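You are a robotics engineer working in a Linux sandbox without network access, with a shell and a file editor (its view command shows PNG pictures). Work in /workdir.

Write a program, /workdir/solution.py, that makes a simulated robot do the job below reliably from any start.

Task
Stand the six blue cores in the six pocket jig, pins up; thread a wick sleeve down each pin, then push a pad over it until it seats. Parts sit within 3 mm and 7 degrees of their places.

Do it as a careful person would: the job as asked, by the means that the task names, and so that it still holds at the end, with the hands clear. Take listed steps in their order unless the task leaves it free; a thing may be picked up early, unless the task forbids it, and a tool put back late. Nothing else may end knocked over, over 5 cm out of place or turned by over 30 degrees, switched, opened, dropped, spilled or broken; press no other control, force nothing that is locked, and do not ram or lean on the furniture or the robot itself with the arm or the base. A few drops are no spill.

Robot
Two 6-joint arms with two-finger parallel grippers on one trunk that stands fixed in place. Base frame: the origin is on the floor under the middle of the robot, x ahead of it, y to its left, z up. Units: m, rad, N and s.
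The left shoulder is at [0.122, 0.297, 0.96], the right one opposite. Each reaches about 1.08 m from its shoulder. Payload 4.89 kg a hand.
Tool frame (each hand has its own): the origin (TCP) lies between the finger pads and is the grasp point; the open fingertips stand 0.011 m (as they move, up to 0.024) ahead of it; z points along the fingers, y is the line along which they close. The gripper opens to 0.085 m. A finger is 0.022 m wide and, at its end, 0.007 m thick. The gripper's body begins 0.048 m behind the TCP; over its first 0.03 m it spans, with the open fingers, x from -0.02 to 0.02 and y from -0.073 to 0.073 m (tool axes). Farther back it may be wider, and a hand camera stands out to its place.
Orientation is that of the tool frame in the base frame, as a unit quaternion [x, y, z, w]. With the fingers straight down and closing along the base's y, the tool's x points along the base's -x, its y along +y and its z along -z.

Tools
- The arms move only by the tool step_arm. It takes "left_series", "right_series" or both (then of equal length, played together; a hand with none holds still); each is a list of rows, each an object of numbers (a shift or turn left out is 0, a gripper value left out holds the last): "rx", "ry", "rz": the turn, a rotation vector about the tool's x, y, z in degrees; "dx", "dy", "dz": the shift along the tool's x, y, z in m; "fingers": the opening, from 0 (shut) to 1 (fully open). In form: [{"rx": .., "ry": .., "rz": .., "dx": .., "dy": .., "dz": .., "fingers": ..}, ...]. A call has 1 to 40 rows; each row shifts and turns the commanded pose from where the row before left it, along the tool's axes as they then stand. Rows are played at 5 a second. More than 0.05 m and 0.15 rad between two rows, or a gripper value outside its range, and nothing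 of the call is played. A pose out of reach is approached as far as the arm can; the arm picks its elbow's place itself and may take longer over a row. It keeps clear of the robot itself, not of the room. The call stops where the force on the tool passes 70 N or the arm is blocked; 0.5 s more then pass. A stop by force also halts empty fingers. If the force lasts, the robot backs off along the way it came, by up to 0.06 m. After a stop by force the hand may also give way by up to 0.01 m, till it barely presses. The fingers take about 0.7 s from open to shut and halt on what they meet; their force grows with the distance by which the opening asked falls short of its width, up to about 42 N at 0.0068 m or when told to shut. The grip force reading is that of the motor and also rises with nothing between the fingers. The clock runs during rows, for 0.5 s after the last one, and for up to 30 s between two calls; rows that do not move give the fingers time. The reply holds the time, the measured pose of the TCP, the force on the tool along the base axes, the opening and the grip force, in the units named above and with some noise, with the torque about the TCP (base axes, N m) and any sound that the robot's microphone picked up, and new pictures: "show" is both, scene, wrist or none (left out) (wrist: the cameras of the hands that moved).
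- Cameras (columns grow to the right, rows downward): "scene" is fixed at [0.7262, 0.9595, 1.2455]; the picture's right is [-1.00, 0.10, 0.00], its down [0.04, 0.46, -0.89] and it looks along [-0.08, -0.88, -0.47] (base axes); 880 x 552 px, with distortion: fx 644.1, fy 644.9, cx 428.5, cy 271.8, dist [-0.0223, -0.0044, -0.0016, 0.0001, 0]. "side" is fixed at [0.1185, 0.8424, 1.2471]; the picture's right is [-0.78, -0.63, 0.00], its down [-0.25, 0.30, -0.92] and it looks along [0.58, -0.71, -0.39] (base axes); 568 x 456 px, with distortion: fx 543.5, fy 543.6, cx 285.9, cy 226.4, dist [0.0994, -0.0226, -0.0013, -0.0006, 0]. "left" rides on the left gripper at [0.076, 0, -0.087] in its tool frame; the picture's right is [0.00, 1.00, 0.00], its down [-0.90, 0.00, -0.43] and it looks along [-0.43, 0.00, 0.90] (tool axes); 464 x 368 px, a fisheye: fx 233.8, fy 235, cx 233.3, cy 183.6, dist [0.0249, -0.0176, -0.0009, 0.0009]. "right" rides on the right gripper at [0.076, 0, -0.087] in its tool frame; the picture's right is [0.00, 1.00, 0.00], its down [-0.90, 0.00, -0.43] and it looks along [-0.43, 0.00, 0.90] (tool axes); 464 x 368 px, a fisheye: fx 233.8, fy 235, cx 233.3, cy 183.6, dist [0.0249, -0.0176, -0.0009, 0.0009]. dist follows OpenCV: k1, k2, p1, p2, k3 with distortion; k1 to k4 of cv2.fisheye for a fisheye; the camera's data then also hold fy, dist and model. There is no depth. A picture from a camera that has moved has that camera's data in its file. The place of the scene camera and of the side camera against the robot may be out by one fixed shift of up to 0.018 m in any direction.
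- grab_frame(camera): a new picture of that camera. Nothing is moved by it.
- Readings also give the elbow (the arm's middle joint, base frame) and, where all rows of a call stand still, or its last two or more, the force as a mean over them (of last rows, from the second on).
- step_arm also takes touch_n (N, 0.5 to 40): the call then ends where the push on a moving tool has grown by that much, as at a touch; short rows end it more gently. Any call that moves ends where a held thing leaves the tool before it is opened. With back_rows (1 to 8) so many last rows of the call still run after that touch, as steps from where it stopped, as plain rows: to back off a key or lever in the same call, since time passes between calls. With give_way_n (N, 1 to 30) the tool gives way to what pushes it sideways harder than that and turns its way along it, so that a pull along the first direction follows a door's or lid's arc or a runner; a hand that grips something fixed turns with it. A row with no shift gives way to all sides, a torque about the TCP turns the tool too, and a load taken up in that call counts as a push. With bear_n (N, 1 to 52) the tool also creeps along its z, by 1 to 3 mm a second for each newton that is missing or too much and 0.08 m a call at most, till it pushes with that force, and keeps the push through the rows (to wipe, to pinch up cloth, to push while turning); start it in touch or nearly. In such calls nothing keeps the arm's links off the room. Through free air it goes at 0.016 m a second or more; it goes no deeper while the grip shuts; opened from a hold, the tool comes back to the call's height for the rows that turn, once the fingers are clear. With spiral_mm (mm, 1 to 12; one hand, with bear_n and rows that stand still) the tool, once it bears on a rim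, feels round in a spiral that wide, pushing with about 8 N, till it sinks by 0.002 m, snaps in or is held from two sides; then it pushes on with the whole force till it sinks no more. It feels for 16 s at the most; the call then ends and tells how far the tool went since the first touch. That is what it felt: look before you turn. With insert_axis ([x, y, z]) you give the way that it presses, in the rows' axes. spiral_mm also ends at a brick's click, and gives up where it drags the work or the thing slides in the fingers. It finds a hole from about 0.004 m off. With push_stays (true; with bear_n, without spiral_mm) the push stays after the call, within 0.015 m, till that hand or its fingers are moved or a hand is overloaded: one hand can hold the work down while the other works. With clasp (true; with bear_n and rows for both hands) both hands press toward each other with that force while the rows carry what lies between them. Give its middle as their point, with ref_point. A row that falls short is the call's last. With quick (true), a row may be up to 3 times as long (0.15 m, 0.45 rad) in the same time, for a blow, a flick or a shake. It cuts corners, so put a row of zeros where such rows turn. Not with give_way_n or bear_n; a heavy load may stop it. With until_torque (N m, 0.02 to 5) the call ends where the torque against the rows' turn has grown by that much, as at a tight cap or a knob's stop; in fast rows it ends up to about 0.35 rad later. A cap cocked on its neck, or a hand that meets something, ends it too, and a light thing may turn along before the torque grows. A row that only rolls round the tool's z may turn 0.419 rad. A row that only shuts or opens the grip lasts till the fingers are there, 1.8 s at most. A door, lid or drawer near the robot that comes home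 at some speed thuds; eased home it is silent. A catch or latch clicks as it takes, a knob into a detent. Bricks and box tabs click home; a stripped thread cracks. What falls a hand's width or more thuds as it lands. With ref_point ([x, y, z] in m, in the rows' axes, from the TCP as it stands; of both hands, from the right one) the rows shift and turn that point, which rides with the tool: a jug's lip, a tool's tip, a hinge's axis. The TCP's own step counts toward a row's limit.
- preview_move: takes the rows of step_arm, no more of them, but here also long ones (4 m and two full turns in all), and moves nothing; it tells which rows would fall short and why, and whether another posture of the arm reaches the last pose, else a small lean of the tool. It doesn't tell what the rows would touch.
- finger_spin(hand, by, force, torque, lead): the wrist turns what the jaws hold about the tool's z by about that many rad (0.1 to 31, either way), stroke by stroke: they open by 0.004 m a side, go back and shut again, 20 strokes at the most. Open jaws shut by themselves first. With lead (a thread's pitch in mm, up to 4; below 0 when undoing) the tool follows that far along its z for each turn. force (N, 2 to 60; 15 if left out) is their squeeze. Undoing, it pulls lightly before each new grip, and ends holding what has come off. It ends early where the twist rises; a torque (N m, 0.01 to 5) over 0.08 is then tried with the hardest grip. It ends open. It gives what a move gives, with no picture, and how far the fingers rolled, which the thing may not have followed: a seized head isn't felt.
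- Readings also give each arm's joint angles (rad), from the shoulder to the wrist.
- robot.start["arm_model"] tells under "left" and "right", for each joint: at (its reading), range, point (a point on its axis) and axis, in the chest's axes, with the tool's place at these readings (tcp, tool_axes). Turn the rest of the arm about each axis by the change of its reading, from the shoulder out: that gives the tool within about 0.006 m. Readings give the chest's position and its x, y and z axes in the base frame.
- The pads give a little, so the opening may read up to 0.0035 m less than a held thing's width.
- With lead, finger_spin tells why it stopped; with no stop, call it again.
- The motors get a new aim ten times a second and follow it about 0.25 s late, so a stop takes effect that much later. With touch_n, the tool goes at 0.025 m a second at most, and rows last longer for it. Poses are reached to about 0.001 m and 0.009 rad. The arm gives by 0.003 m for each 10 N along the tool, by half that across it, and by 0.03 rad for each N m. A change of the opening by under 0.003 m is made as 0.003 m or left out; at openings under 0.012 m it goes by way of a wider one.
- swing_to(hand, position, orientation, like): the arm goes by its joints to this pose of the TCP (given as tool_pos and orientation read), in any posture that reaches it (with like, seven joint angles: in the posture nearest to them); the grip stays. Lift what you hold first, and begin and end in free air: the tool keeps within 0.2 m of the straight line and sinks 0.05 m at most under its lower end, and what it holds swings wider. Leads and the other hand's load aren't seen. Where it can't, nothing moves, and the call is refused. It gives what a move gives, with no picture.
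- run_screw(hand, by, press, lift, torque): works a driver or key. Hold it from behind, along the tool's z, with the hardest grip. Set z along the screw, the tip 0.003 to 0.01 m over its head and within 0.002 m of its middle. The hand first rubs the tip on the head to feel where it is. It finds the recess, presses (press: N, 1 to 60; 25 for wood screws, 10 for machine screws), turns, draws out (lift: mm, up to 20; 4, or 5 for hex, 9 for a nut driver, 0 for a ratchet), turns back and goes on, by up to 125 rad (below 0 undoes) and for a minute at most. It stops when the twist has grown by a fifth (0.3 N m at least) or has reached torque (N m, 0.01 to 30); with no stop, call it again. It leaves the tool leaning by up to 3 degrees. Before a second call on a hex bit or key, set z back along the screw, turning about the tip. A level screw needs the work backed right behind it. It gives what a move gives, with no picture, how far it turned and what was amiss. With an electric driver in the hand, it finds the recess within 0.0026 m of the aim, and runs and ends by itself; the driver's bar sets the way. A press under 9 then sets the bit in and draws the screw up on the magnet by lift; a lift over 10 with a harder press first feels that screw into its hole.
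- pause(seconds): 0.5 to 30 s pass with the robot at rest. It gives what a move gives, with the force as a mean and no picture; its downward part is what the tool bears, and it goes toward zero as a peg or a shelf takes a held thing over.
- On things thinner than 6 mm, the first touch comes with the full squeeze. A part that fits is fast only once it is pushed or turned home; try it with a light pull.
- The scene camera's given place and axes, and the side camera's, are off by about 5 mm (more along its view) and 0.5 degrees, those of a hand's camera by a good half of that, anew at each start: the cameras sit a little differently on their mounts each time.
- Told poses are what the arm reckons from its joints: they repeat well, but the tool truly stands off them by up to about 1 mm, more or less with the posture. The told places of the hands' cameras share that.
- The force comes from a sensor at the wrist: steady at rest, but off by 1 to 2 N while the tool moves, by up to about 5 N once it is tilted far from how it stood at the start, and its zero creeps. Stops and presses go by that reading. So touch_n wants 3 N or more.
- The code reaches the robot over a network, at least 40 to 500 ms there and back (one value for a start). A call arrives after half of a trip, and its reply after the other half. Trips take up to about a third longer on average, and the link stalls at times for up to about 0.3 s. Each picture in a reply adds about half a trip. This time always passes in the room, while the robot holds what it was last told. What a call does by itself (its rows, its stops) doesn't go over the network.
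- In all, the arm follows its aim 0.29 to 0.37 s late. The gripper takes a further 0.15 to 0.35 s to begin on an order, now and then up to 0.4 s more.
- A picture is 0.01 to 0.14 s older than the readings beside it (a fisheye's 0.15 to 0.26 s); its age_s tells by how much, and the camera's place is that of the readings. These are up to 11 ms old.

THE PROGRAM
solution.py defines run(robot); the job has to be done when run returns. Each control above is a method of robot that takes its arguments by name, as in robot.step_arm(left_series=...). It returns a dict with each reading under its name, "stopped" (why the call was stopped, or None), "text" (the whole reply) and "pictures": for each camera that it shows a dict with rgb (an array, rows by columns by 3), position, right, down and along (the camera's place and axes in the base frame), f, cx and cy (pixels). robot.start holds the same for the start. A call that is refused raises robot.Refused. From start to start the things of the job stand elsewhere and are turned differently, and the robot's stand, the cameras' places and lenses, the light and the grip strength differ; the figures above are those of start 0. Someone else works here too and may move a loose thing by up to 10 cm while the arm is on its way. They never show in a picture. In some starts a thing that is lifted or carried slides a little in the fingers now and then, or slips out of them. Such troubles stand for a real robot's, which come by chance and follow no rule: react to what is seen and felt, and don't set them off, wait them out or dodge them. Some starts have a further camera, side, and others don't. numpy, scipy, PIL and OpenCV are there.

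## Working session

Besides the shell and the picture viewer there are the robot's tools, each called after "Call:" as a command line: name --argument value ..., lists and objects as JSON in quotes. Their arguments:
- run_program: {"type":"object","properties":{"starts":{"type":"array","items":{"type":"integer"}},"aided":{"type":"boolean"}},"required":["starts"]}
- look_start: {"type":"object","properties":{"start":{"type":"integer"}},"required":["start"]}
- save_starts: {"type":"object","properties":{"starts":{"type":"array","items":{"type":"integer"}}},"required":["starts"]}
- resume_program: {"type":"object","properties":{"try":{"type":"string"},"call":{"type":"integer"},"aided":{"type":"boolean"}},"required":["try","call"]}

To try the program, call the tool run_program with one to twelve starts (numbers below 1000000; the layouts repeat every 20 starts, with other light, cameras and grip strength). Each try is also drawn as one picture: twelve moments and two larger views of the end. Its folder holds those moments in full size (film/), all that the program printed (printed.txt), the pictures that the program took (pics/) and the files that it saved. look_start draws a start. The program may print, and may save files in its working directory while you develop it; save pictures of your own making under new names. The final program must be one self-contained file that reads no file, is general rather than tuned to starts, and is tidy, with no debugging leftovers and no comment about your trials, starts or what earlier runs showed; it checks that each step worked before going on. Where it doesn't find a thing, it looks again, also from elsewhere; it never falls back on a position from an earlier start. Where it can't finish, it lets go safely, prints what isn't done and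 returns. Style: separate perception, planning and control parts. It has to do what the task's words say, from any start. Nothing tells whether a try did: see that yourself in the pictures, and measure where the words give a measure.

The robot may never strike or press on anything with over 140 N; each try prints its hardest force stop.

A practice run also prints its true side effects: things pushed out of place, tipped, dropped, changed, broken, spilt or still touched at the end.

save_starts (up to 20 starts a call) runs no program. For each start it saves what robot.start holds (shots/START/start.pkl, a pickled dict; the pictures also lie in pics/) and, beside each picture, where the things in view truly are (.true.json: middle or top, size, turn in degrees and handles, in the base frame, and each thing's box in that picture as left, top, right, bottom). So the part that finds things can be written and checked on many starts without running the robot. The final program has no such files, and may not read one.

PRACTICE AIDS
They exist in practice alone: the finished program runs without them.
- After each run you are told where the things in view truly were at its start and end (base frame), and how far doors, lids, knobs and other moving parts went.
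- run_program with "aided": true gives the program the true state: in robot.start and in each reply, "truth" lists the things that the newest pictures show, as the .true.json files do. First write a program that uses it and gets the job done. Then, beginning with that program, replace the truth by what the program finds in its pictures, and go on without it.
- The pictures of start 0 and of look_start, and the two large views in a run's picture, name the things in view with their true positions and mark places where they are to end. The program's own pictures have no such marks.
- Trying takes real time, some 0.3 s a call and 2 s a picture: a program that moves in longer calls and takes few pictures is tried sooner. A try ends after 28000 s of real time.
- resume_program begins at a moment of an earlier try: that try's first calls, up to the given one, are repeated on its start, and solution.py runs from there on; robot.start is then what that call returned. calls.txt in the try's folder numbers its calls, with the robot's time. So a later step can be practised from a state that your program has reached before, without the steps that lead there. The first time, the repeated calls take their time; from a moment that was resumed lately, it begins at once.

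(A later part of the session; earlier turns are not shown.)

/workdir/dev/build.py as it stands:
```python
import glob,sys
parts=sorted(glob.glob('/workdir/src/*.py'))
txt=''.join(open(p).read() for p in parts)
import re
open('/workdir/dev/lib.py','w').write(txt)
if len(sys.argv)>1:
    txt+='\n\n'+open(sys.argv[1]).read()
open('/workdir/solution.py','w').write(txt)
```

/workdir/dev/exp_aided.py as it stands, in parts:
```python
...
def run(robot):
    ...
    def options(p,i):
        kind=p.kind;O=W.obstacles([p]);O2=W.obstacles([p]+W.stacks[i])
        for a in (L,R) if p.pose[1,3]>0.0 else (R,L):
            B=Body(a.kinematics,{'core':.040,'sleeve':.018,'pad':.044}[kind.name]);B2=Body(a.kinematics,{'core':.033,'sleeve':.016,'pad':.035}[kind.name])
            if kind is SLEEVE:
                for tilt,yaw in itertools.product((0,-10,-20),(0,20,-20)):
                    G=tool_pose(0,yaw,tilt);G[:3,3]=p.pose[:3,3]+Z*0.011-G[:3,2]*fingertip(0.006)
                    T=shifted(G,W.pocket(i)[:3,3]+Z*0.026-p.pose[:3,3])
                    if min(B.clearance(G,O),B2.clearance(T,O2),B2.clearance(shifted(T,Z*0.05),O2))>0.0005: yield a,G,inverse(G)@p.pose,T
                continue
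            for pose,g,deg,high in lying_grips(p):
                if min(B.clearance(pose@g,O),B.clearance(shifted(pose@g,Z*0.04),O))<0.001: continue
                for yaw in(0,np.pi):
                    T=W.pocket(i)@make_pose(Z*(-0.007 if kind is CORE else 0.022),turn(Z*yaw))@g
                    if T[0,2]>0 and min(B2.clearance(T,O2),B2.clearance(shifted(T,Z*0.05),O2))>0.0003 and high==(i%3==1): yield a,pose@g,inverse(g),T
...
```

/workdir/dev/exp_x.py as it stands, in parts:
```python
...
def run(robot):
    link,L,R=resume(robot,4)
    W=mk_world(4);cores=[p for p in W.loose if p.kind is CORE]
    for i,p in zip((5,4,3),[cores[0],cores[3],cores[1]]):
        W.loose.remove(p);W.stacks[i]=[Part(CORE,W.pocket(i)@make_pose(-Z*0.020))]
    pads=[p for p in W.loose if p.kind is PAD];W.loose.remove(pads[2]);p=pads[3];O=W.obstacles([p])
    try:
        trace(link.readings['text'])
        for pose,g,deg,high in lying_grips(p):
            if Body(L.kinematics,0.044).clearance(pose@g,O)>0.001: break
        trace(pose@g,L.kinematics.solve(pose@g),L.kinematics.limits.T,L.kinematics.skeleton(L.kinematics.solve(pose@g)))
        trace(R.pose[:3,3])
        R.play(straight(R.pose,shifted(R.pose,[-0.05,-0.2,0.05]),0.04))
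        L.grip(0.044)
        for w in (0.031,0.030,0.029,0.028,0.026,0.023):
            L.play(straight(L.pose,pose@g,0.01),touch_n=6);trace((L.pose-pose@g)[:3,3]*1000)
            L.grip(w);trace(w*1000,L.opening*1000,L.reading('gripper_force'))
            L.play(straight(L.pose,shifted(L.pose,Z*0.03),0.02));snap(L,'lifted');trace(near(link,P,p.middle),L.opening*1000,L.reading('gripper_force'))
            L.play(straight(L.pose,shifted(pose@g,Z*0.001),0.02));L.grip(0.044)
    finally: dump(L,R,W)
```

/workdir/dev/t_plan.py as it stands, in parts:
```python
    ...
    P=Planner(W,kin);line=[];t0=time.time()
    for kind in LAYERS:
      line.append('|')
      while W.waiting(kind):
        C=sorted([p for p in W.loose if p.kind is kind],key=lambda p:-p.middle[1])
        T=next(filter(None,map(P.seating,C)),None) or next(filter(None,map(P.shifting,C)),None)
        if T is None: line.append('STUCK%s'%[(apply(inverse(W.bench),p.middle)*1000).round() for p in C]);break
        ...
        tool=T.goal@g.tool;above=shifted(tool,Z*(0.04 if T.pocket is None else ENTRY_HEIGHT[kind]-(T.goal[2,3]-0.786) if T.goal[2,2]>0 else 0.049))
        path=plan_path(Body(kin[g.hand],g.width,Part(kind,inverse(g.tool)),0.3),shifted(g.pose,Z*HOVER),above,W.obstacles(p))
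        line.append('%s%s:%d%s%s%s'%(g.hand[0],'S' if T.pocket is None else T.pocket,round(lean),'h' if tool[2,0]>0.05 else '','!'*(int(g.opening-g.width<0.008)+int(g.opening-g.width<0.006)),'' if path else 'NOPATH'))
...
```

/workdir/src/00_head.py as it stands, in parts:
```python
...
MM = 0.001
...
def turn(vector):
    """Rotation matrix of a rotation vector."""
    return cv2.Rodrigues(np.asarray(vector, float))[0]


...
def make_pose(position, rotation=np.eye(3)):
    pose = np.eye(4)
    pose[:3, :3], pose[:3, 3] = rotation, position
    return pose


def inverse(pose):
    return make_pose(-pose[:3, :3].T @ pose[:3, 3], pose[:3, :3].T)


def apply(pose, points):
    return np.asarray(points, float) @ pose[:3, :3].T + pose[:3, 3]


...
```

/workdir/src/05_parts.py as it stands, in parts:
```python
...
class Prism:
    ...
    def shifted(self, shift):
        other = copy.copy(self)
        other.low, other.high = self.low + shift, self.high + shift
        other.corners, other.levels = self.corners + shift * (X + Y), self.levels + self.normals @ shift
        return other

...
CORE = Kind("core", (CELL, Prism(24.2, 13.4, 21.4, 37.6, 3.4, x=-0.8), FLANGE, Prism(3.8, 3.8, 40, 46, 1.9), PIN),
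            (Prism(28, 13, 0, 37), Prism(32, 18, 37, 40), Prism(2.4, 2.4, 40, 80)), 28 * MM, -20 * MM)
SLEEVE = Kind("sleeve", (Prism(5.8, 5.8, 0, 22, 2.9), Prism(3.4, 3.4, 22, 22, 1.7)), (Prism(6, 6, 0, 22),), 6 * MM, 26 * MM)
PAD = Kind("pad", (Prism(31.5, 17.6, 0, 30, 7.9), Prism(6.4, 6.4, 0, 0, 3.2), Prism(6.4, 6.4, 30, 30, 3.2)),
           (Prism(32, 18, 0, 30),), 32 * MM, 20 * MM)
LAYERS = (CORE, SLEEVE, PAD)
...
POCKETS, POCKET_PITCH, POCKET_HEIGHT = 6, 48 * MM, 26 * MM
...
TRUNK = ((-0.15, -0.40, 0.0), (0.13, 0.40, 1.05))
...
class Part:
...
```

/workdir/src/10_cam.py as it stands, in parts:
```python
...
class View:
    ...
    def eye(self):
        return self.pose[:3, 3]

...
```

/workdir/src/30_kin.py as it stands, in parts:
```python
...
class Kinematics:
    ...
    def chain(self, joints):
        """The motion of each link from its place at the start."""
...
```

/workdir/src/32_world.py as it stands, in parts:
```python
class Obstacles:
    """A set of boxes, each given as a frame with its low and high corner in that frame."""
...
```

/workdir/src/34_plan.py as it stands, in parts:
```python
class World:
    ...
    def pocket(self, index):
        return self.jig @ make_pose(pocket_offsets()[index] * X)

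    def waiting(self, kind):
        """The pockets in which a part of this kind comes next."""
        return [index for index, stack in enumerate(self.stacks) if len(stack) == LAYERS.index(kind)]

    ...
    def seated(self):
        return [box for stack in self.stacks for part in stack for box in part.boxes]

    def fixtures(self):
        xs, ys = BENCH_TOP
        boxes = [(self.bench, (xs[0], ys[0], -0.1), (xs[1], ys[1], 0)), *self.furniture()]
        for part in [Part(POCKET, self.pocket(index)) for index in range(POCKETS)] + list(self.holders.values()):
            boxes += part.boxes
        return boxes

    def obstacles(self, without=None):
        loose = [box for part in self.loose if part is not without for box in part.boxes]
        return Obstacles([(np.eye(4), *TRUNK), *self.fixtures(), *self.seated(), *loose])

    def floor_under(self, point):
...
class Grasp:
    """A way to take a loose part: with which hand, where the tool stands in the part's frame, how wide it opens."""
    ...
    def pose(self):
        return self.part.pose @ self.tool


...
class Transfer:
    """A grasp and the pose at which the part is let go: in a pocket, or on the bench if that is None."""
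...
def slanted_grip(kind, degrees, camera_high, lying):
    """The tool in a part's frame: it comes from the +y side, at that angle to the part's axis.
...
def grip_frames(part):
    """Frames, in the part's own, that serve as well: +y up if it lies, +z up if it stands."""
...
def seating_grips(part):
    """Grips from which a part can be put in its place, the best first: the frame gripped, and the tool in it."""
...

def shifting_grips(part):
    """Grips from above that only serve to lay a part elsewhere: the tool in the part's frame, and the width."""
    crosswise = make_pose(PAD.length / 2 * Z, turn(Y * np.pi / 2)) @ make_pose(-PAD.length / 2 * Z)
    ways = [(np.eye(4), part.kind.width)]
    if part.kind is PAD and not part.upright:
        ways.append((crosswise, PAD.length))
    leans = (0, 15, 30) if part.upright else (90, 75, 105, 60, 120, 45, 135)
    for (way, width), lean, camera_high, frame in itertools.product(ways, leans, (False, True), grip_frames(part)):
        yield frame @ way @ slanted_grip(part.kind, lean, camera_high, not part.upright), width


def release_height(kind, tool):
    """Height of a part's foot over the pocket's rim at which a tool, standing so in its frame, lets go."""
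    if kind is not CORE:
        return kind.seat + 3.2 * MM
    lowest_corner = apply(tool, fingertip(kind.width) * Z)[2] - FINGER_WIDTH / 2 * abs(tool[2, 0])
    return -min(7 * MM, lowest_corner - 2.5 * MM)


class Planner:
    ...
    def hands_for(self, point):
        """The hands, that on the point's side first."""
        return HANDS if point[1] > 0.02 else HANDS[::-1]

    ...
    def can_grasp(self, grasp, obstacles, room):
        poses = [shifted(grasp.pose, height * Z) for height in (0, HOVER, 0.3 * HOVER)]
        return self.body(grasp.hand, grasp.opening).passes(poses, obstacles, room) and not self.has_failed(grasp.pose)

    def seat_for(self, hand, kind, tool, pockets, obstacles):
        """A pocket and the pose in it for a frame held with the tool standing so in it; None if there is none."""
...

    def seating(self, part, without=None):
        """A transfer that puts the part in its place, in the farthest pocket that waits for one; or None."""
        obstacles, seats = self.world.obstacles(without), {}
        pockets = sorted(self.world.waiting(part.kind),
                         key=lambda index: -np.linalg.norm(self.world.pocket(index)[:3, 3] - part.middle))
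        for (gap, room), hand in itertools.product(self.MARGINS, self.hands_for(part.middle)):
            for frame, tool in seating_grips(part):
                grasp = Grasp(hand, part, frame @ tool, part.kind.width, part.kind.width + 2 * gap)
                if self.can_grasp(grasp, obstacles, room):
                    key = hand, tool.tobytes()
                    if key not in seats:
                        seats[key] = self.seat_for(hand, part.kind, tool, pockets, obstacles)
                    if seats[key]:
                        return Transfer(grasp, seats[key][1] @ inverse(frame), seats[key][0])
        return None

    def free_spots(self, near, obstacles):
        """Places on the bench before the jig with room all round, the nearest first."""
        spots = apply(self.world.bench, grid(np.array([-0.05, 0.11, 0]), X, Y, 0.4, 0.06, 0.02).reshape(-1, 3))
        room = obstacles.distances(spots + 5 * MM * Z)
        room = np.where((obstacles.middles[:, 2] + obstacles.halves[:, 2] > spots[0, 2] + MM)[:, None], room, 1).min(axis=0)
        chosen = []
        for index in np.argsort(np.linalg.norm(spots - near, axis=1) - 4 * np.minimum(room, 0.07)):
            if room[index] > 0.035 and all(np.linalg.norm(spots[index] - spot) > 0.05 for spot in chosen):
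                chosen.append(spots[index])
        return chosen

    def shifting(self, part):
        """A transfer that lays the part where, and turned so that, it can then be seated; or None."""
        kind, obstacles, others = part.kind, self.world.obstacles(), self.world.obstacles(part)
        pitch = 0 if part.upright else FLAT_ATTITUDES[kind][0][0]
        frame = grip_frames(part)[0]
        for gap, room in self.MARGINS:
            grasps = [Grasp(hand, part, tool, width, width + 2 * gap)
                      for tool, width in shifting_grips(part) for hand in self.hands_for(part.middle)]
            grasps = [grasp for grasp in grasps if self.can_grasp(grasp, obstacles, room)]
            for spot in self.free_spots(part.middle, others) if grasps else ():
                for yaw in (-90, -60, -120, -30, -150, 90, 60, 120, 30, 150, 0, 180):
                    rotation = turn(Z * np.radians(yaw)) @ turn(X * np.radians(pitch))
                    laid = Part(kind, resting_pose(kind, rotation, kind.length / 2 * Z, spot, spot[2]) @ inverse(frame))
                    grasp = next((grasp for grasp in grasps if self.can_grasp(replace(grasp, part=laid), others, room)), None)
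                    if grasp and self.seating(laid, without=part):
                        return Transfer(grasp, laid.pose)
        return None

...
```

```bash
cd /workdir && python3 - <<'EOF'
t=open('src/34_plan.py').read()
a=t.index('def shifting_grips');b=t.index('def release_height')
t=t[:a]+'''def shifting_grips(part):
    """Grips that only serve to lay a part elsewhere, the steepest first: the tool in the part's frame, and the width."""
    crosswise = make_pose(PAD.length / 2 * Z, turn(Y * np.pi / 2)) @ make_pose(-PAD.length / 2 * Z)
    ways = [(np.eye(4), part.kind.width)]
    if part.kind is PAD and not part.upright:
        ways.append((crosswise, PAD.length))
    leans = (0, 15, 30) if part.upright else (90, 80, 100, 70, 110, 60, 120, 50, 130, 42, 138)
    rises = {CORE: (0, 2), SLEEVE: (0,), PAD: (0, 2.5, 5)}[part.kind]
    frame = grip_frames(part)[0]
    for rise, lean, (way, width), camera_high in itertools.product(rises, leans, ways, (False, True)):
        tool = slanted_grip(part.kind, lean, camera_high, not part.upright)
        yield frame @ way @ shifted(tool, rise * MM * (Z if part.upright else Y)), width


'''+t[b:]
a=t.index('    def seating(self');b=t.index('    def free_spots')
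t=t[:a]+'''    def seating(self, part, pockets, obstacles):
        """A transfer that puts the part in its place, in the farthest of the pockets that will do; or None."""
        pockets = sorted(pockets, key=lambda index: -np.linalg.norm(self.world.pocket(index)[:3, 3] - part.middle))
        seats = {}
        for (gap, room), hand in itertools.product(self.MARGINS, self.hands_for(part.middle)):
            for frame, tool in seating_grips(part):
                grasp = Grasp(hand, part, frame @ tool, part.kind.width, part.kind.width + 2 * gap)
                if self.can_grasp(grasp, obstacles, room):
                    key = hand, tool.tobytes()
                    if key not in seats:
                        seats[key] = self.seat_for(hand, part.kind, tool, pockets, obstacles)
                    if seats[key]:
                        return Transfer(grasp, seats[key][1] @ inverse(frame), seats[key][0])
        return None

'''+t[b:]
t=t.replace('''    def shifting(self, part):
        """A transfer that lays the part where, and turned so that, it can then be seated; or None."""
''','''    def shifting(self, part, pockets):
        """A transfer that lays the part where, and turned so that, it can be seated in one of the pockets; or None."""
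''').replace("self.seating(laid, without=part)","self.seating(laid, pockets, self.world.obstacles(part, filled=kind is PAD))")
t=t.replace('''    def obstacles(self, without=None):
        loose = [box for part in self.loose if part is not without for box in part.boxes]
        return Obstacles([(np.eye(4), *TRUNK), *self.fixtures(), *self.seated(), *loose])
''','''    def obstacles(self, without=(), filled=False):
        """All that the arms keep off but for some loose parts; 'filled' foresees a jig with everything in it."""
        stacks = [[self.placed(kind, index) for kind in LAYERS] for index in range(POCKETS)] if filled else self.stacks
        parts = [part for part in itertools.chain(self.loose, *stacks) if part not in without]
        return Obstacles([(np.eye(4), *TRUNK), *self.fixtures(), *(box for part in parts for box in part.boxes)])
''').replace('''    def waiting(self''','''    def placed(self, kind, index):
        return Part(kind, shifted(self.pocket(index), kind.seat * Z))

    def waiting(self''').replace("self.world.obstacles(part","self.world.obstacles([part]")
open('src/34_plan.py','w').write(t)
t=open('dev/t_plan.py').read()
t=t.replace("""    for kind in LAYERS:
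      line.append('|')""","""    pads=[p for p in W.loose if p.kind is PAD]
    for p in pads:
        if not P.seating(p,range(6),W.obstacles(pads,True)):
            T=P.shifting(p,range(6));line.append('early%s:%s'%((apply(inverse(W.bench),p.middle)*1000).round()[:2],T and (T.grasp.hand[0],round(T.grasp.width*1000),(T.grasp.pose[:3,2]).round(2),round((T.grasp.opening-T.grasp.width)*500,1),(apply(inverse(W.bench),Part(PAD,T.goal).middle)*1000).round()[:2])))
            if T: p.pose=T.goal
    for kind in LAYERS:
      line.append('|')""").replace("map(P.seating,C)","(P.seating(p,W.waiting(kind),W.obstacles()) for p in C)").replace("map(P.shifting,C)","(P.shifting(p,W.waiting(kind)) for p in C)").replace("W.obstacles(p)","W.obstacles([p])")
open('dev/t_plan.py','w').write(t)
EOF
python3 dev/build.py;  (python3 dev/t_plan.py 0 1 2 3 4 5 6 7 8 9 > /tmp/a.txt 2>&1 &  python3 dev/t_plan.py 10 11 12 13 14 15 16 17 18 19 > /tmp/b.txt 2>&1; wait); cat /tmp/a.txt /tmp/b.txt | sed 's/array//g; s/np.float64//g; s/  */ /g; s/| [lr][0-5]:[012]*0 .*|/|/'
```

```text
0 0.84 early[-196. 13.]:('r', 32, ([ 0., -0., -1.]), (5.0), ([-290., 70.])) | l0:45h! l1:45! l2:45h l3:45 l4:50! l5:45 | r4:45 r3:45 r2:45 r1:45 r0:45 rS:90 l5:45 6s
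1 0.79 early[-352. 11.]:('r', 32, ([ 0.11, -0.14, -0.98]), (5.0), ([-370., 50.])) early[-194. -18.]:('r', 32, ([ 0.39, -0.63, -0.67]), (5.0), ([-190., 170.])) | l0:45h! l1:45! l2:45h l3:50 l4:45! l5:55 | r5:45 r4:45 r3:45 r2:45 r1:45h r0:45 6s
2 0.74 early[ 12. -125.]:('l', 32, ([-0., -0., -1.]), (5.0), ([-30., 170.])) | l0:45h! l1:45! l2:45h l3:45 l4:45h! l5:45! | l0:45 l1:45 l2:45 l5:45 r4:45 r3:45 7s
3 0.79 early[ 26. -91.]:('l', 30, ([-0.04, -0. , -1. ]), (5.0), ([-110., 90.])) early[-400. -24.]:('r', 30, ([ 0.56, 0.32, -0.77]), (3.5), ([-390., 50.])) early[-469. -0.]:('r', 30, ([-0.06, -0.01, -1. ]), (5.0), ([-450., 130.])) | l0:45h!! l1:45! l2:45 l3:45 l4:45! lS:80h r5:45 | l5:45 r4:45 r3:45h r2:45 r1:45h r0:45 6s
4 0.79 | l0:45! l1:45! l2:45 l3:45 l4:45! lS:70h r5:45 | l0:45 r5:45h r4:45 r3:45 r2:45 r1:45 6s
5 0.79 | l0:45h!! l1:45! l2:45h l3:45 l4:45h! l5:45! | l0:45 r5:45 r4:45 r3:50h r2:45 r1:45 5s
6 0.89 early[223. -72.]:None | l0:45!! l1:45 lS:90 l2:45 lS:90h l3:45h lS:90h l4:40h STUCK[([234., -68., 13.])] | l0:45 l1:45 r4:45 r3:45 r2:45 5s
7 0.84 | l0:45h! l1:45! l2:45h l3:45 l4:45! l5:45 | l4:45h l0:50h r5:45 r3:45 r2:45 r1:45!! 5s
8 0.69 early[-179. -35.]:('r', 30, ([ 0.2 , 0.01, -0.98]), (2.5), ([-190., 150.])) | l0:45! l1:45!! l2:45 l3:45 l4:45! l5:40h! | l0:45 l5:45 r4:45 r3:45 r2:45 r1:45 6s
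9 0.89 early[-190. -15.]:('r', 30, ([ 0.28, -0.2 , -0.94]), (5.0), ([-350., 70.])) early[ 35. -95.]:('l', 30, ([ 0.16, -0.3 , -0.94]), (5.0), ([-30., 90.])) | l0:45h!! l1:55! l2:45h l5:55 lS:90h l3:40h lS:90 l4:45 | l5:45 r4:45 r3:45 r2:45 r1:45h r0:45 6s
10 0.79 early[ 64. -74.]:('l', 32, ([ 0., -0., -1.]), (5.0), ([170., 110.])) | l0:45! l1:45h l2:50 l3:45h! l4:55 lS:70 r5:45 | l0:45 l5:45!! r4:45 r3:45 r2:45h r1:45 6s
11 0.69 | l0:55!! l1:45!! l2:50 l3:45 l4:45 l5:45! | l0:45 l5:45 r4:45 r3:45 r2:45 r1:45 5s
12 0.74 early[ 9. -73.]:('l', 32, ([ 0., -0., -1.]), (5.0), ([-110., 90.])) | l0:45h! l1:45! l2:45h l3:45 r4:40! l5:35 | r5:45 r4:45 r3:45 r2:45 r1:45 r0:45h 6s
13 0.84 early[-179. 18.]:('r', 30, ([ 0. , -0.17, -0.98]), (5.0), ([-270., 170.])) | l0:45! l1:45! l2:45 l3:45 l4:45! l5:55! | l0:45 r5:45 r4:45 r3:45 r2:45 r1:45 6s
14 0.74 early[-64. 43.]:('l', 30, ([ 0.35, -0.04, -0.94]), (5.0), ([-110., 170.])) early[-430. -20.]:('r', 30, ([ 0.17, -0.03, -0.98]), (5.0), ([-430., 50.])) | l0:45! l1:45! l2:45 l3:45 l4:45 lS:70h r5:45 | l5:45 l4:45 r3:45 r2:45 r1:45 r0:45h 6s
15 0.79 | l0:45! l1:45! l2:45 l3:45 l4:45 lS:90h l5:45 | l0:45 l2:45h r5:45 r4:45 r3:45 r1:45 6s
16 0.84 early[-178. -32.]:None early[-354. -14.]:('r', 30, ([ 0.47, 0.43, -0.77]), (5.0), ([-370., 50.])) | l0:55h!! l1:50! l2:45h l3:50 l4:55 lS:90h l5:45 | l5:45 r4:45 r3:45 r2:45 r1:45 STUCK[([-178., -32., 11.])] 6s
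17 0.69 early[-43. -65.]:('r', 30, ([ 0., -0., -1.]), (5.0), ([-210., 90.])) | l0:50! l1:45!! l3:50 l2:45 l4:45! l5:40h! | r5:45 r4:45 r3:45 r2:45 r1:45 r0:45h 6s
18 0.84 early[-118. 41.]:('r', 30, ([ 0.5 , -0.24, -0.83]), (5.0), ([-230., 170.])) | l0:45h! l1:45! l2:45h l3:45 l4:45 l5:45 | l0:45 r5:45 r4:45 r3:45 r2:45 r1:45 6s
19 0.79 early[ 46. -102.]:('l', 32, ([ 0., -0., -1.]), (5.0), ([130., 170.])) early[-203. 67.]:('r', 32, ([-0., -0., -1.]), (5.0), ([-210., 90.])) | l0:45h!! l1:45! l2:45 l3:45 l4:45h l5:45 | l0:45 r5:45 r4:45 r3:45 r2:45 r1:45 6s
```

```bash
cd /workdir && ls -la . src dev && wc -l src/*.py
```

```text
.:
total 104
drwxr-xr-x  9 agent agent  4096 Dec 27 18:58 .
drwxr-xr-x 22 root  root   4096 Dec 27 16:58 ..
drwxr-xr-x  4 agent agent  4096 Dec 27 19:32 dev
drwxr-xr-x  4 agent agent  4096 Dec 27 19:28 old
drwxr-xr-x  2 agent agent  4096 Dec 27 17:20 pics
drwxr-xr-x 46 agent agent  4096 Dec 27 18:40 runs
drwxr-xr-x 22 agent agent  4096 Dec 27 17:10 shots
-rw-r--r--  1 agent agent 68297 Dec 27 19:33 solution.py
drwxr-xr-x  2 agent agent  4096 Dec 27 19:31 src
drwxr-xr-x  3 agent agent  4096 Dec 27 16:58 start0

dev:
total 288
drwxr-xr-x 4 agent agent  4096 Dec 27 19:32 .
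drwxr-xr-x 9 agent agent  4096 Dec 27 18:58 ..
drwxr-xr-x 2 agent agent  4096 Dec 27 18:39 __pycache__
-rw-r--r-- 1 agent agent   549 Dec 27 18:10 aid.py
-rw-r--r-- 1 agent agent  2293 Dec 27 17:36 ba0.py
-rw-r--r-- 1 agent agent  1869 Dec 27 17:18 base.py
-rw-r--r-- 1 agent agent   262 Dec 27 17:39 build.py
-rw-r--r-- 1 agent agent   556 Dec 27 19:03 cache.py
drwxr-xr-x 2 agent agent  4096 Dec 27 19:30 cal_cache
-rw-r--r-- 1 agent agent  2211 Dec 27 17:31 cam.py
-rw-r--r-- 1 agent agent  2332 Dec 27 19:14 data.py
-rw-r--r-- 1 agent agent  7855 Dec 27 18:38 exp_aided.py
-rw-r--r-- 1 agent agent  3273 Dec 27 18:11 exp_core.py
-rw-r--r-- 1 agent agent  1355 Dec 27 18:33 exp_head.py
-rw-r--r-- 1 agent agent  4443 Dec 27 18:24 exp_pad.py
-rw-r--r-- 1 agent agent  3653 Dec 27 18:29 exp_pad2.py
-rw-r--r-- 1 agent agent  3781 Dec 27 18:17 exp_sleeve.py
-rw-r--r-- 1 agent agent  1782 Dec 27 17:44 exp_survey.py
-rw-r--r-- 1 agent agent  2598 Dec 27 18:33 exp_x.py
-rw-r--r-- 1 agent agent 54714 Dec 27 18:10 layouts.pkl
-rw-r--r-- 1 agent agent   709 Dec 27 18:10 layouts.py
-rw-r--r-- 1 agent agent 68297 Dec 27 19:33 lib.py
-rw-r--r-- 1 agent agent  1085 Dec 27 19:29 mk_worlds.py
-rw-r--r-- 1 agent agent   700 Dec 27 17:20 mont.py
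-rw-r--r-- 1 agent agent   606 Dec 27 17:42 plot.py
-rw-r--r-- 1 agent agent   570 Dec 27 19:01 t_cal.py
-rw-r--r-- 1 agent agent  1286 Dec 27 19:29 t_dbg.py
-rw-r--r-- 1 agent agent  1286 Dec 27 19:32 t_dbg2.py
-rw-r--r-- 1 agent agent  1247 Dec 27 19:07 t_find.py
-rw-r--r-- 1 agent agent  1534 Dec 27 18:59 t_fing.py
-rw-r--r-- 1 agent agent  1230 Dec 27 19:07 t_fit.py
-rw-r--r-- 1 agent agent  1624 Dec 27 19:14 t_held.py
-rw-r--r-- 1 agent agent  1237 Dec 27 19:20 t_hover.py
-rw-r--r-- 1 agent agent  3449 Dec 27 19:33 t_plan.py
-rw-r--r-- 1 agent agent  1669 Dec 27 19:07 t_shape.py
-rw-r--r-- 1 agent agent  2134 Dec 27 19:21 t_stack.py
-rw-r--r-- 1 agent agent   515 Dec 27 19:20 t_stack0.py
-rw-r--r-- 1 agent agent  2429 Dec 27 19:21 t_stack2.py
-rw-r--r-- 1 agent agent  1519 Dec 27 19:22 t_stack3.py
-rw-r--r-- 1 agent agent  2533 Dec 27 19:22 t_stack4.py
-rw-r--r-- 1 agent agent   702 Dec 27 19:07 t_tray.py

src:
total 112
drwxr-xr-x 2 agent agent  4096 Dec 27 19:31 .
drwxr-xr-x 9 agent agent  4096 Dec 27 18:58 ..
-rw-r--r-- 1 agent agent  1925 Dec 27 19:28 00_head.py
-rw-r--r-- 1 agent agent  1160 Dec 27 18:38 01_trace.py
-rw-r--r-- 1 agent agent  6108 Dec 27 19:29 05_parts.py
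-rw-r--r-- 1 agent agent  6218 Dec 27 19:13 10_cam.py
-rw-r--r-- 1 agent agent  5391 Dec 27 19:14 11_fit.py
-rw-r--r-- 1 agent agent  5059 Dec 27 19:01 12_jig.py
-rw-r--r-- 1 agent agent  9762 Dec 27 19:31 14_find.py
-rw-r--r-- 1 agent agent  4134 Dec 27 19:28 16_measure.py
-rw-r--r-- 1 agent agent  4436 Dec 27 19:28 30_kin.py
-rw-r--r-- 1 agent agent  1564 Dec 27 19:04 31_hand.py
-rw-r--r-- 1 agent agent  6013 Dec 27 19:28 32_world.py
-rw-r--r-- 1 agent agent 12414 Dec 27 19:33 34_plan.py
-rw-r--r-- 1 agent agent  4113 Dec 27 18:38 50_arm.py
   67 src/00_head.py
   24 src/01_trace.py
  128 src/05_parts.py
  133 src/10_cam.py
  109 src/11_fit.py
   97 src/12_jig.py
  194 src/14_find.py
   70 src/16_measure.py
   86 src/30_kin.py
   36 src/31_hand.py
  111 src/32_world.py
  245 src/34_plan.py
  104 src/50_arm.py
 1404 total
```

```bash
cd /workdir && cat src/00_*.py src/01_*.py src/02_*.py src/05_*.py 2>/dev/null
```

```text
"""Stand six cores in the pocket jig, thread a sleeve on each pin, seat a pad over it.

The file has four parts: perception (cameras and what is measured with them), planning
(kinematics, clearances, grasps and paths), control (guarded motion) and the job itself.
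Lengths are in metres, poses are 4 x 4 matrices in the robot's base frame.
"""
import copy
import itertools
from dataclasses import dataclass, field, replace

import cv2
import numpy as np
from scipy.optimize import least_squares
from scipy.spatial import cKDTree
from scipy.spatial.transform import Rotation

MM = 0.001
X, Y, Z = np.eye(3)
HANDS = ("left", "right")


def unit(v):
    return v / np.linalg.norm(v, axis=-1, keepdims=True)


def turn(vector):
    """Rotation matrix of a rotation vector."""
    return cv2.Rodrigues(np.asarray(vector, float))[0]


def turn_vector(rotation):
    return Rotation.from_matrix(rotation).as_rotvec()


def make_pose(position, rotation=np.eye(3)):
    pose = np.eye(4)
    pose[:3, :3], pose[:3, 3] = rotation, position
    return pose


def inverse(pose):
    return make_pose(-pose[:3, :3].T @ pose[:3, 3], pose[:3, :3].T)


def apply(pose, points):
    return np.asarray(points, float) @ pose[:3, :3].T + pose[:3, 3]


def shifted(pose, shift):
    return make_pose(pose[:3, 3] + shift, pose[:3, :3])


def heading(angle):
    return np.array([np.cos(angle), np.sin(angle), 0.0])


def signed_angle(a, b, axis):
    """Angle about the axis that takes direction a to direction b."""
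    cross = (a[1] * b[2] - a[2] * b[1], a[2] * b[0] - a[0] * b[2], a[0] * b[1] - a[1] * b[0])
    return np.arctan2(axis @ cross, a @ b - (a @ axis) * (b @ axis))


def tool_pose(position, yaw=0.0, tilt=0.0):
    """Fingers down and the camera towards the robot, then tilted and yawed (degrees)."""
    down = np.diag([-1.0, 1.0, -1.0])
    return make_pose(position, turn(Z * np.radians(yaw)) @ down @ turn(Y * np.radians(tilt)))



np.set_printoptions(suppress=True, precision=2, linewidth=200)
TRACE = {"file": None, "calls": None, "time": 0.0, "views": [], "count": 0}


def trace(*items):
    items = [round(float(i), 2) if isinstance(i, (float, np.floating)) else i for i in items]
    print("%.1f" % TRACE["time"], *items, file=TRACE["file"], flush=True)


def trace_call(name, arguments, reply):
    TRACE["time"] = reply["time"]
    TRACE["count"] += 1
    extra = [l for l in reply["text"].split("\n") if not any(l.startswith(k + ":") for k in reply) and not l.startswith(("left joints", "right joints", "stopped in row"))]
    if TRACE["calls"] is None:
        TRACE["calls"] = open("moves.txt", "w")
    for hand in HANDS:
        rows = arguments.get(hand + "_series")
        if rows:
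            options = {k: v for k, v in arguments.items() if "series" not in k}
            print(TRACE["count"], reply["time"], hand, len(rows), rows[0].get("fingers"), options, np.array(reply[hand + "_tool_pos"]) * 1000, reply[hand + "_ft_force"], reply[hand + "_width"], (reply["stopped"] or "")[:60], extra, file=TRACE["calls"], flush=True)
    if extra:
        trace("  reply:", extra)

# --------------------------------------------------------------------------------------
# Parts and fixtures. A part's frame has its origin at the foot, x along its width and
# z along its pin or bore. The jig's frame lies amid the pockets' rims, with x along the
# row and y towards the robot.
# --------------------------------------------------------------------------------------

class Prism:
    """A convex solid along z, given in mm: a rectangle with corners rounded to this radius."""

    def __init__(self, width, thickness, low, high, radius=0.0, x=0.0, y=0.0):
        self.rounded = radius > 0
        self.low = np.array([x - width / 2, y - thickness / 2, low]) * MM
        self.high = np.array([x + width / 2, y + thickness / 2, high]) * MM
        count = 24 if self.rounded else 4
        angles = (np.arange(count) + 0.5) * 2 * np.pi / count
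        circle = np.column_stack([np.cos(angles), np.sin(angles), np.zeros(count)])
        inner = np.sign(circle) * [width / 2 - radius, thickness / 2 - radius, 0]
        self.corners = (inner + radius * circle + [x, y, 0]) * MM
        self.sides = np.roll(self.corners, -1, axis=0) - self.corners
        self.normals = np.vstack([unit(np.cross(self.sides, Z)), -Z, Z])
        self.levels = np.append((self.normals[:-2] * self.corners).sum(axis=1), [-low * MM, high * MM])

    def edges(self, eye):
        """Start and run of each edge that shows from the eye, the silhouette included."""
        facing = self.normals @ eye > self.levels
        front, starts, runs = facing[:-2], [], []
        for cap, level in zip(facing[-2:], (self.low[2], self.high[2])):
            if cap or self.high[2] > self.low[2]:
                starts.append(self.corners[front | cap] + level * Z)
                runs.append(self.sides[front | cap])
        upright = (front != np.roll(front, 1)) | (front & (not self.rounded))
        starts.append(self.corners[upright] + self.low[2] * Z)
        runs.append(np.tile((self.high - self.low) * Z, (upright.sum(), 1)))
        return np.vstack(starts), np.vstack(runs)

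    def shifted(self, shift):
        other = copy.copy(self)
        other.low, other.high = self.low + shift, self.high + shift
        other.corners, other.levels = self.corners + shift * (X + Y), self.levels + self.normals @ shift
        return other

    @property
    def vertices(self):
        return np.vstack([self.corners + level * Z for level in (self.low[2], self.high[2])])

    def hides(self, points, eye):
        rates = (eye - points) @ self.normals.T + 1e-12
        crossings = (self.levels - 0.2 * MM - points @ self.normals.T) / rates
        enter = np.where(rates < 0, crossings, 0).max(axis=1)
        return enter < np.where(rates > 0, crossings, 1).min(axis=1)


@dataclass(frozen=True, eq=False)
class Kind:
    """A kind of thing: the solids that a camera sees, and the boxes that the hand keeps off."""
    name: str
    looks: tuple
    bulk: tuple
    width: float = 0.0     # between the jaws
    seat: float = 0.0      # height of its foot over the pocket's rim when it is in place

    @property
    def length(self):
        return self.bulk[-1].high[2]


CELL, FLANGE = Prism(21.6, 12.2, 2.4, 21.4, x=-1.9), Prism(31.6, 18, 37.6, 40, 8)
PIN = Prism(2.4, 2.4, 46, 80.2, 1.2)
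CORE = Kind("core", (CELL, Prism(24.2, 13.4, 21.4, 37.6, 3.4, x=-0.8), FLANGE, Prism(3.8, 3.8, 40, 46, 1.9), PIN),
            (Prism(28, 13, 0, 37), Prism(32, 18, 37, 40), Prism(2.4, 2.4, 40, 80)), 28 * MM, -20 * MM)
SLEEVE = Kind("sleeve", (Prism(5.8, 5.8, 0, 22, 2.9), Prism(3.4, 3.4, 22, 22, 1.7)), (Prism(6, 6, 0, 22),), 6 * MM, 26 * MM)
PAD = Kind("pad", (Prism(31.5, 17.6, 0, 30, 7.9), Prism(6.4, 6.4, 0, 0, 3.2), Prism(6.4, 6.4, 30, 30, 3.2)),
           (Prism(32, 18, 0, 30),), 32 * MM, 20 * MM)
LAYERS = (CORE, SLEEVE, PAD)
SQUEEZED_PAD = (Prism(30, 17.6, 0, 30, 7.7), *PAD.looks[1:])
LIT_PAD_TOP = (Prism(32.7, 18.8, 30, 30, 8.5),)       # a bright face shows a little larger than it is
RACKED_SLEEVE = (Prism(5.8, 5.8, 7, 22, 2.9), SLEEVE.looks[1])
RACK_HOLES = [np.array([(index - 2.5) * 34, 0, 5]) * MM for index in range(6)]
RACK = Kind("rack", (Prism(204, 40, 12, 12),), (Prism(204, 40, 0, 12),))
TRAY = Kind("tray", (Prism(202.5, 182, 12, 12, 10),),
            (Prism(205, 185, 0, 4), *(Prism(205, 4, 0, 14, y=y) for y in (-90.5, 90.5)),
             *(Prism(4, 185, 0, 14, x=x) for x in (-100.5, 100.5))))
POCKET = Kind("pocket", (Prism(41.5, 28, 0, 0), Prism(32, 18, 0, 0)), (Prism(41.5, 28, -26, 0),))

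# The grey strip on the camera's side of an open finger, and its middle in the tool frame, less half the opening.
FINGER_STRIP, FINGER_STRIP_AT = Prism(5.2, 34.3, 0, 0), np.array([10.96, 4.25, -9.37]) * MM

BENCH_GUESS = 0.76
WORKSPACE = ((0.40, -0.55), (1.15, 0.68))
POCKETS, POCKET_PITCH, POCKET_HEIGHT = 6, 48 * MM, 26 * MM
POCKET_BLOCK = np.array([41.5, 28.0]) * MM
POCKET_HOLE = np.array([28.0, 14.0]) * MM

# What stands on the bench, as ranges along the jig's x and y, and the height over the bench.
BENCH_TOP = ((-1.5, 0.44), (-1.0, 0.21))
SURVEYED = ((-0.66, 0.46), (-0.24, 0.235))
TRUNK = ((-0.15, -0.40, 0.0), (0.13, 0.40, 1.05))
FURNITURE = {
    "jig plate": ((-0.166, 0.166), (-0.031, 0.031), 0.006),
    "drawer cabinet": ((-0.05, 0.37), (-0.50, -0.20), 0.22),
    "reject bin": ((-0.242, -0.078), (-0.28, -0.063), 0.09),
    "control box": ((-0.63, -0.268), (-0.30, -0.048), 0.078),
    "emergency stop": ((-0.57, -0.50), (-0.13, -0.06), 0.105),
    "knobs and display": ((-0.63, -0.268), (-0.30, -0.15), 0.17),
    "sample stand": ((-0.297, -0.231), (-0.026, 0.016), 0.028),
    "sample": ((-0.282, -0.246), (-0.016, 0.006), 0.094),
    "next station": ((-1.5, -0.65), (-0.30, -0.04), 0.13),
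}


@dataclass(eq=False)
class Part:
    kind: Kind
    pose: np.ndarray
    inspected: bool = False

    @property
    def middle(self):
        return apply(self.pose, Z * self.kind.length / 2)

    @property
    def upright(self):
        return abs(self.pose[2, 2]) > 0.7

    @property
    def boxes(self):
        return [(self.pose, box.low, box.high) for box in self.kind.bulk]
```

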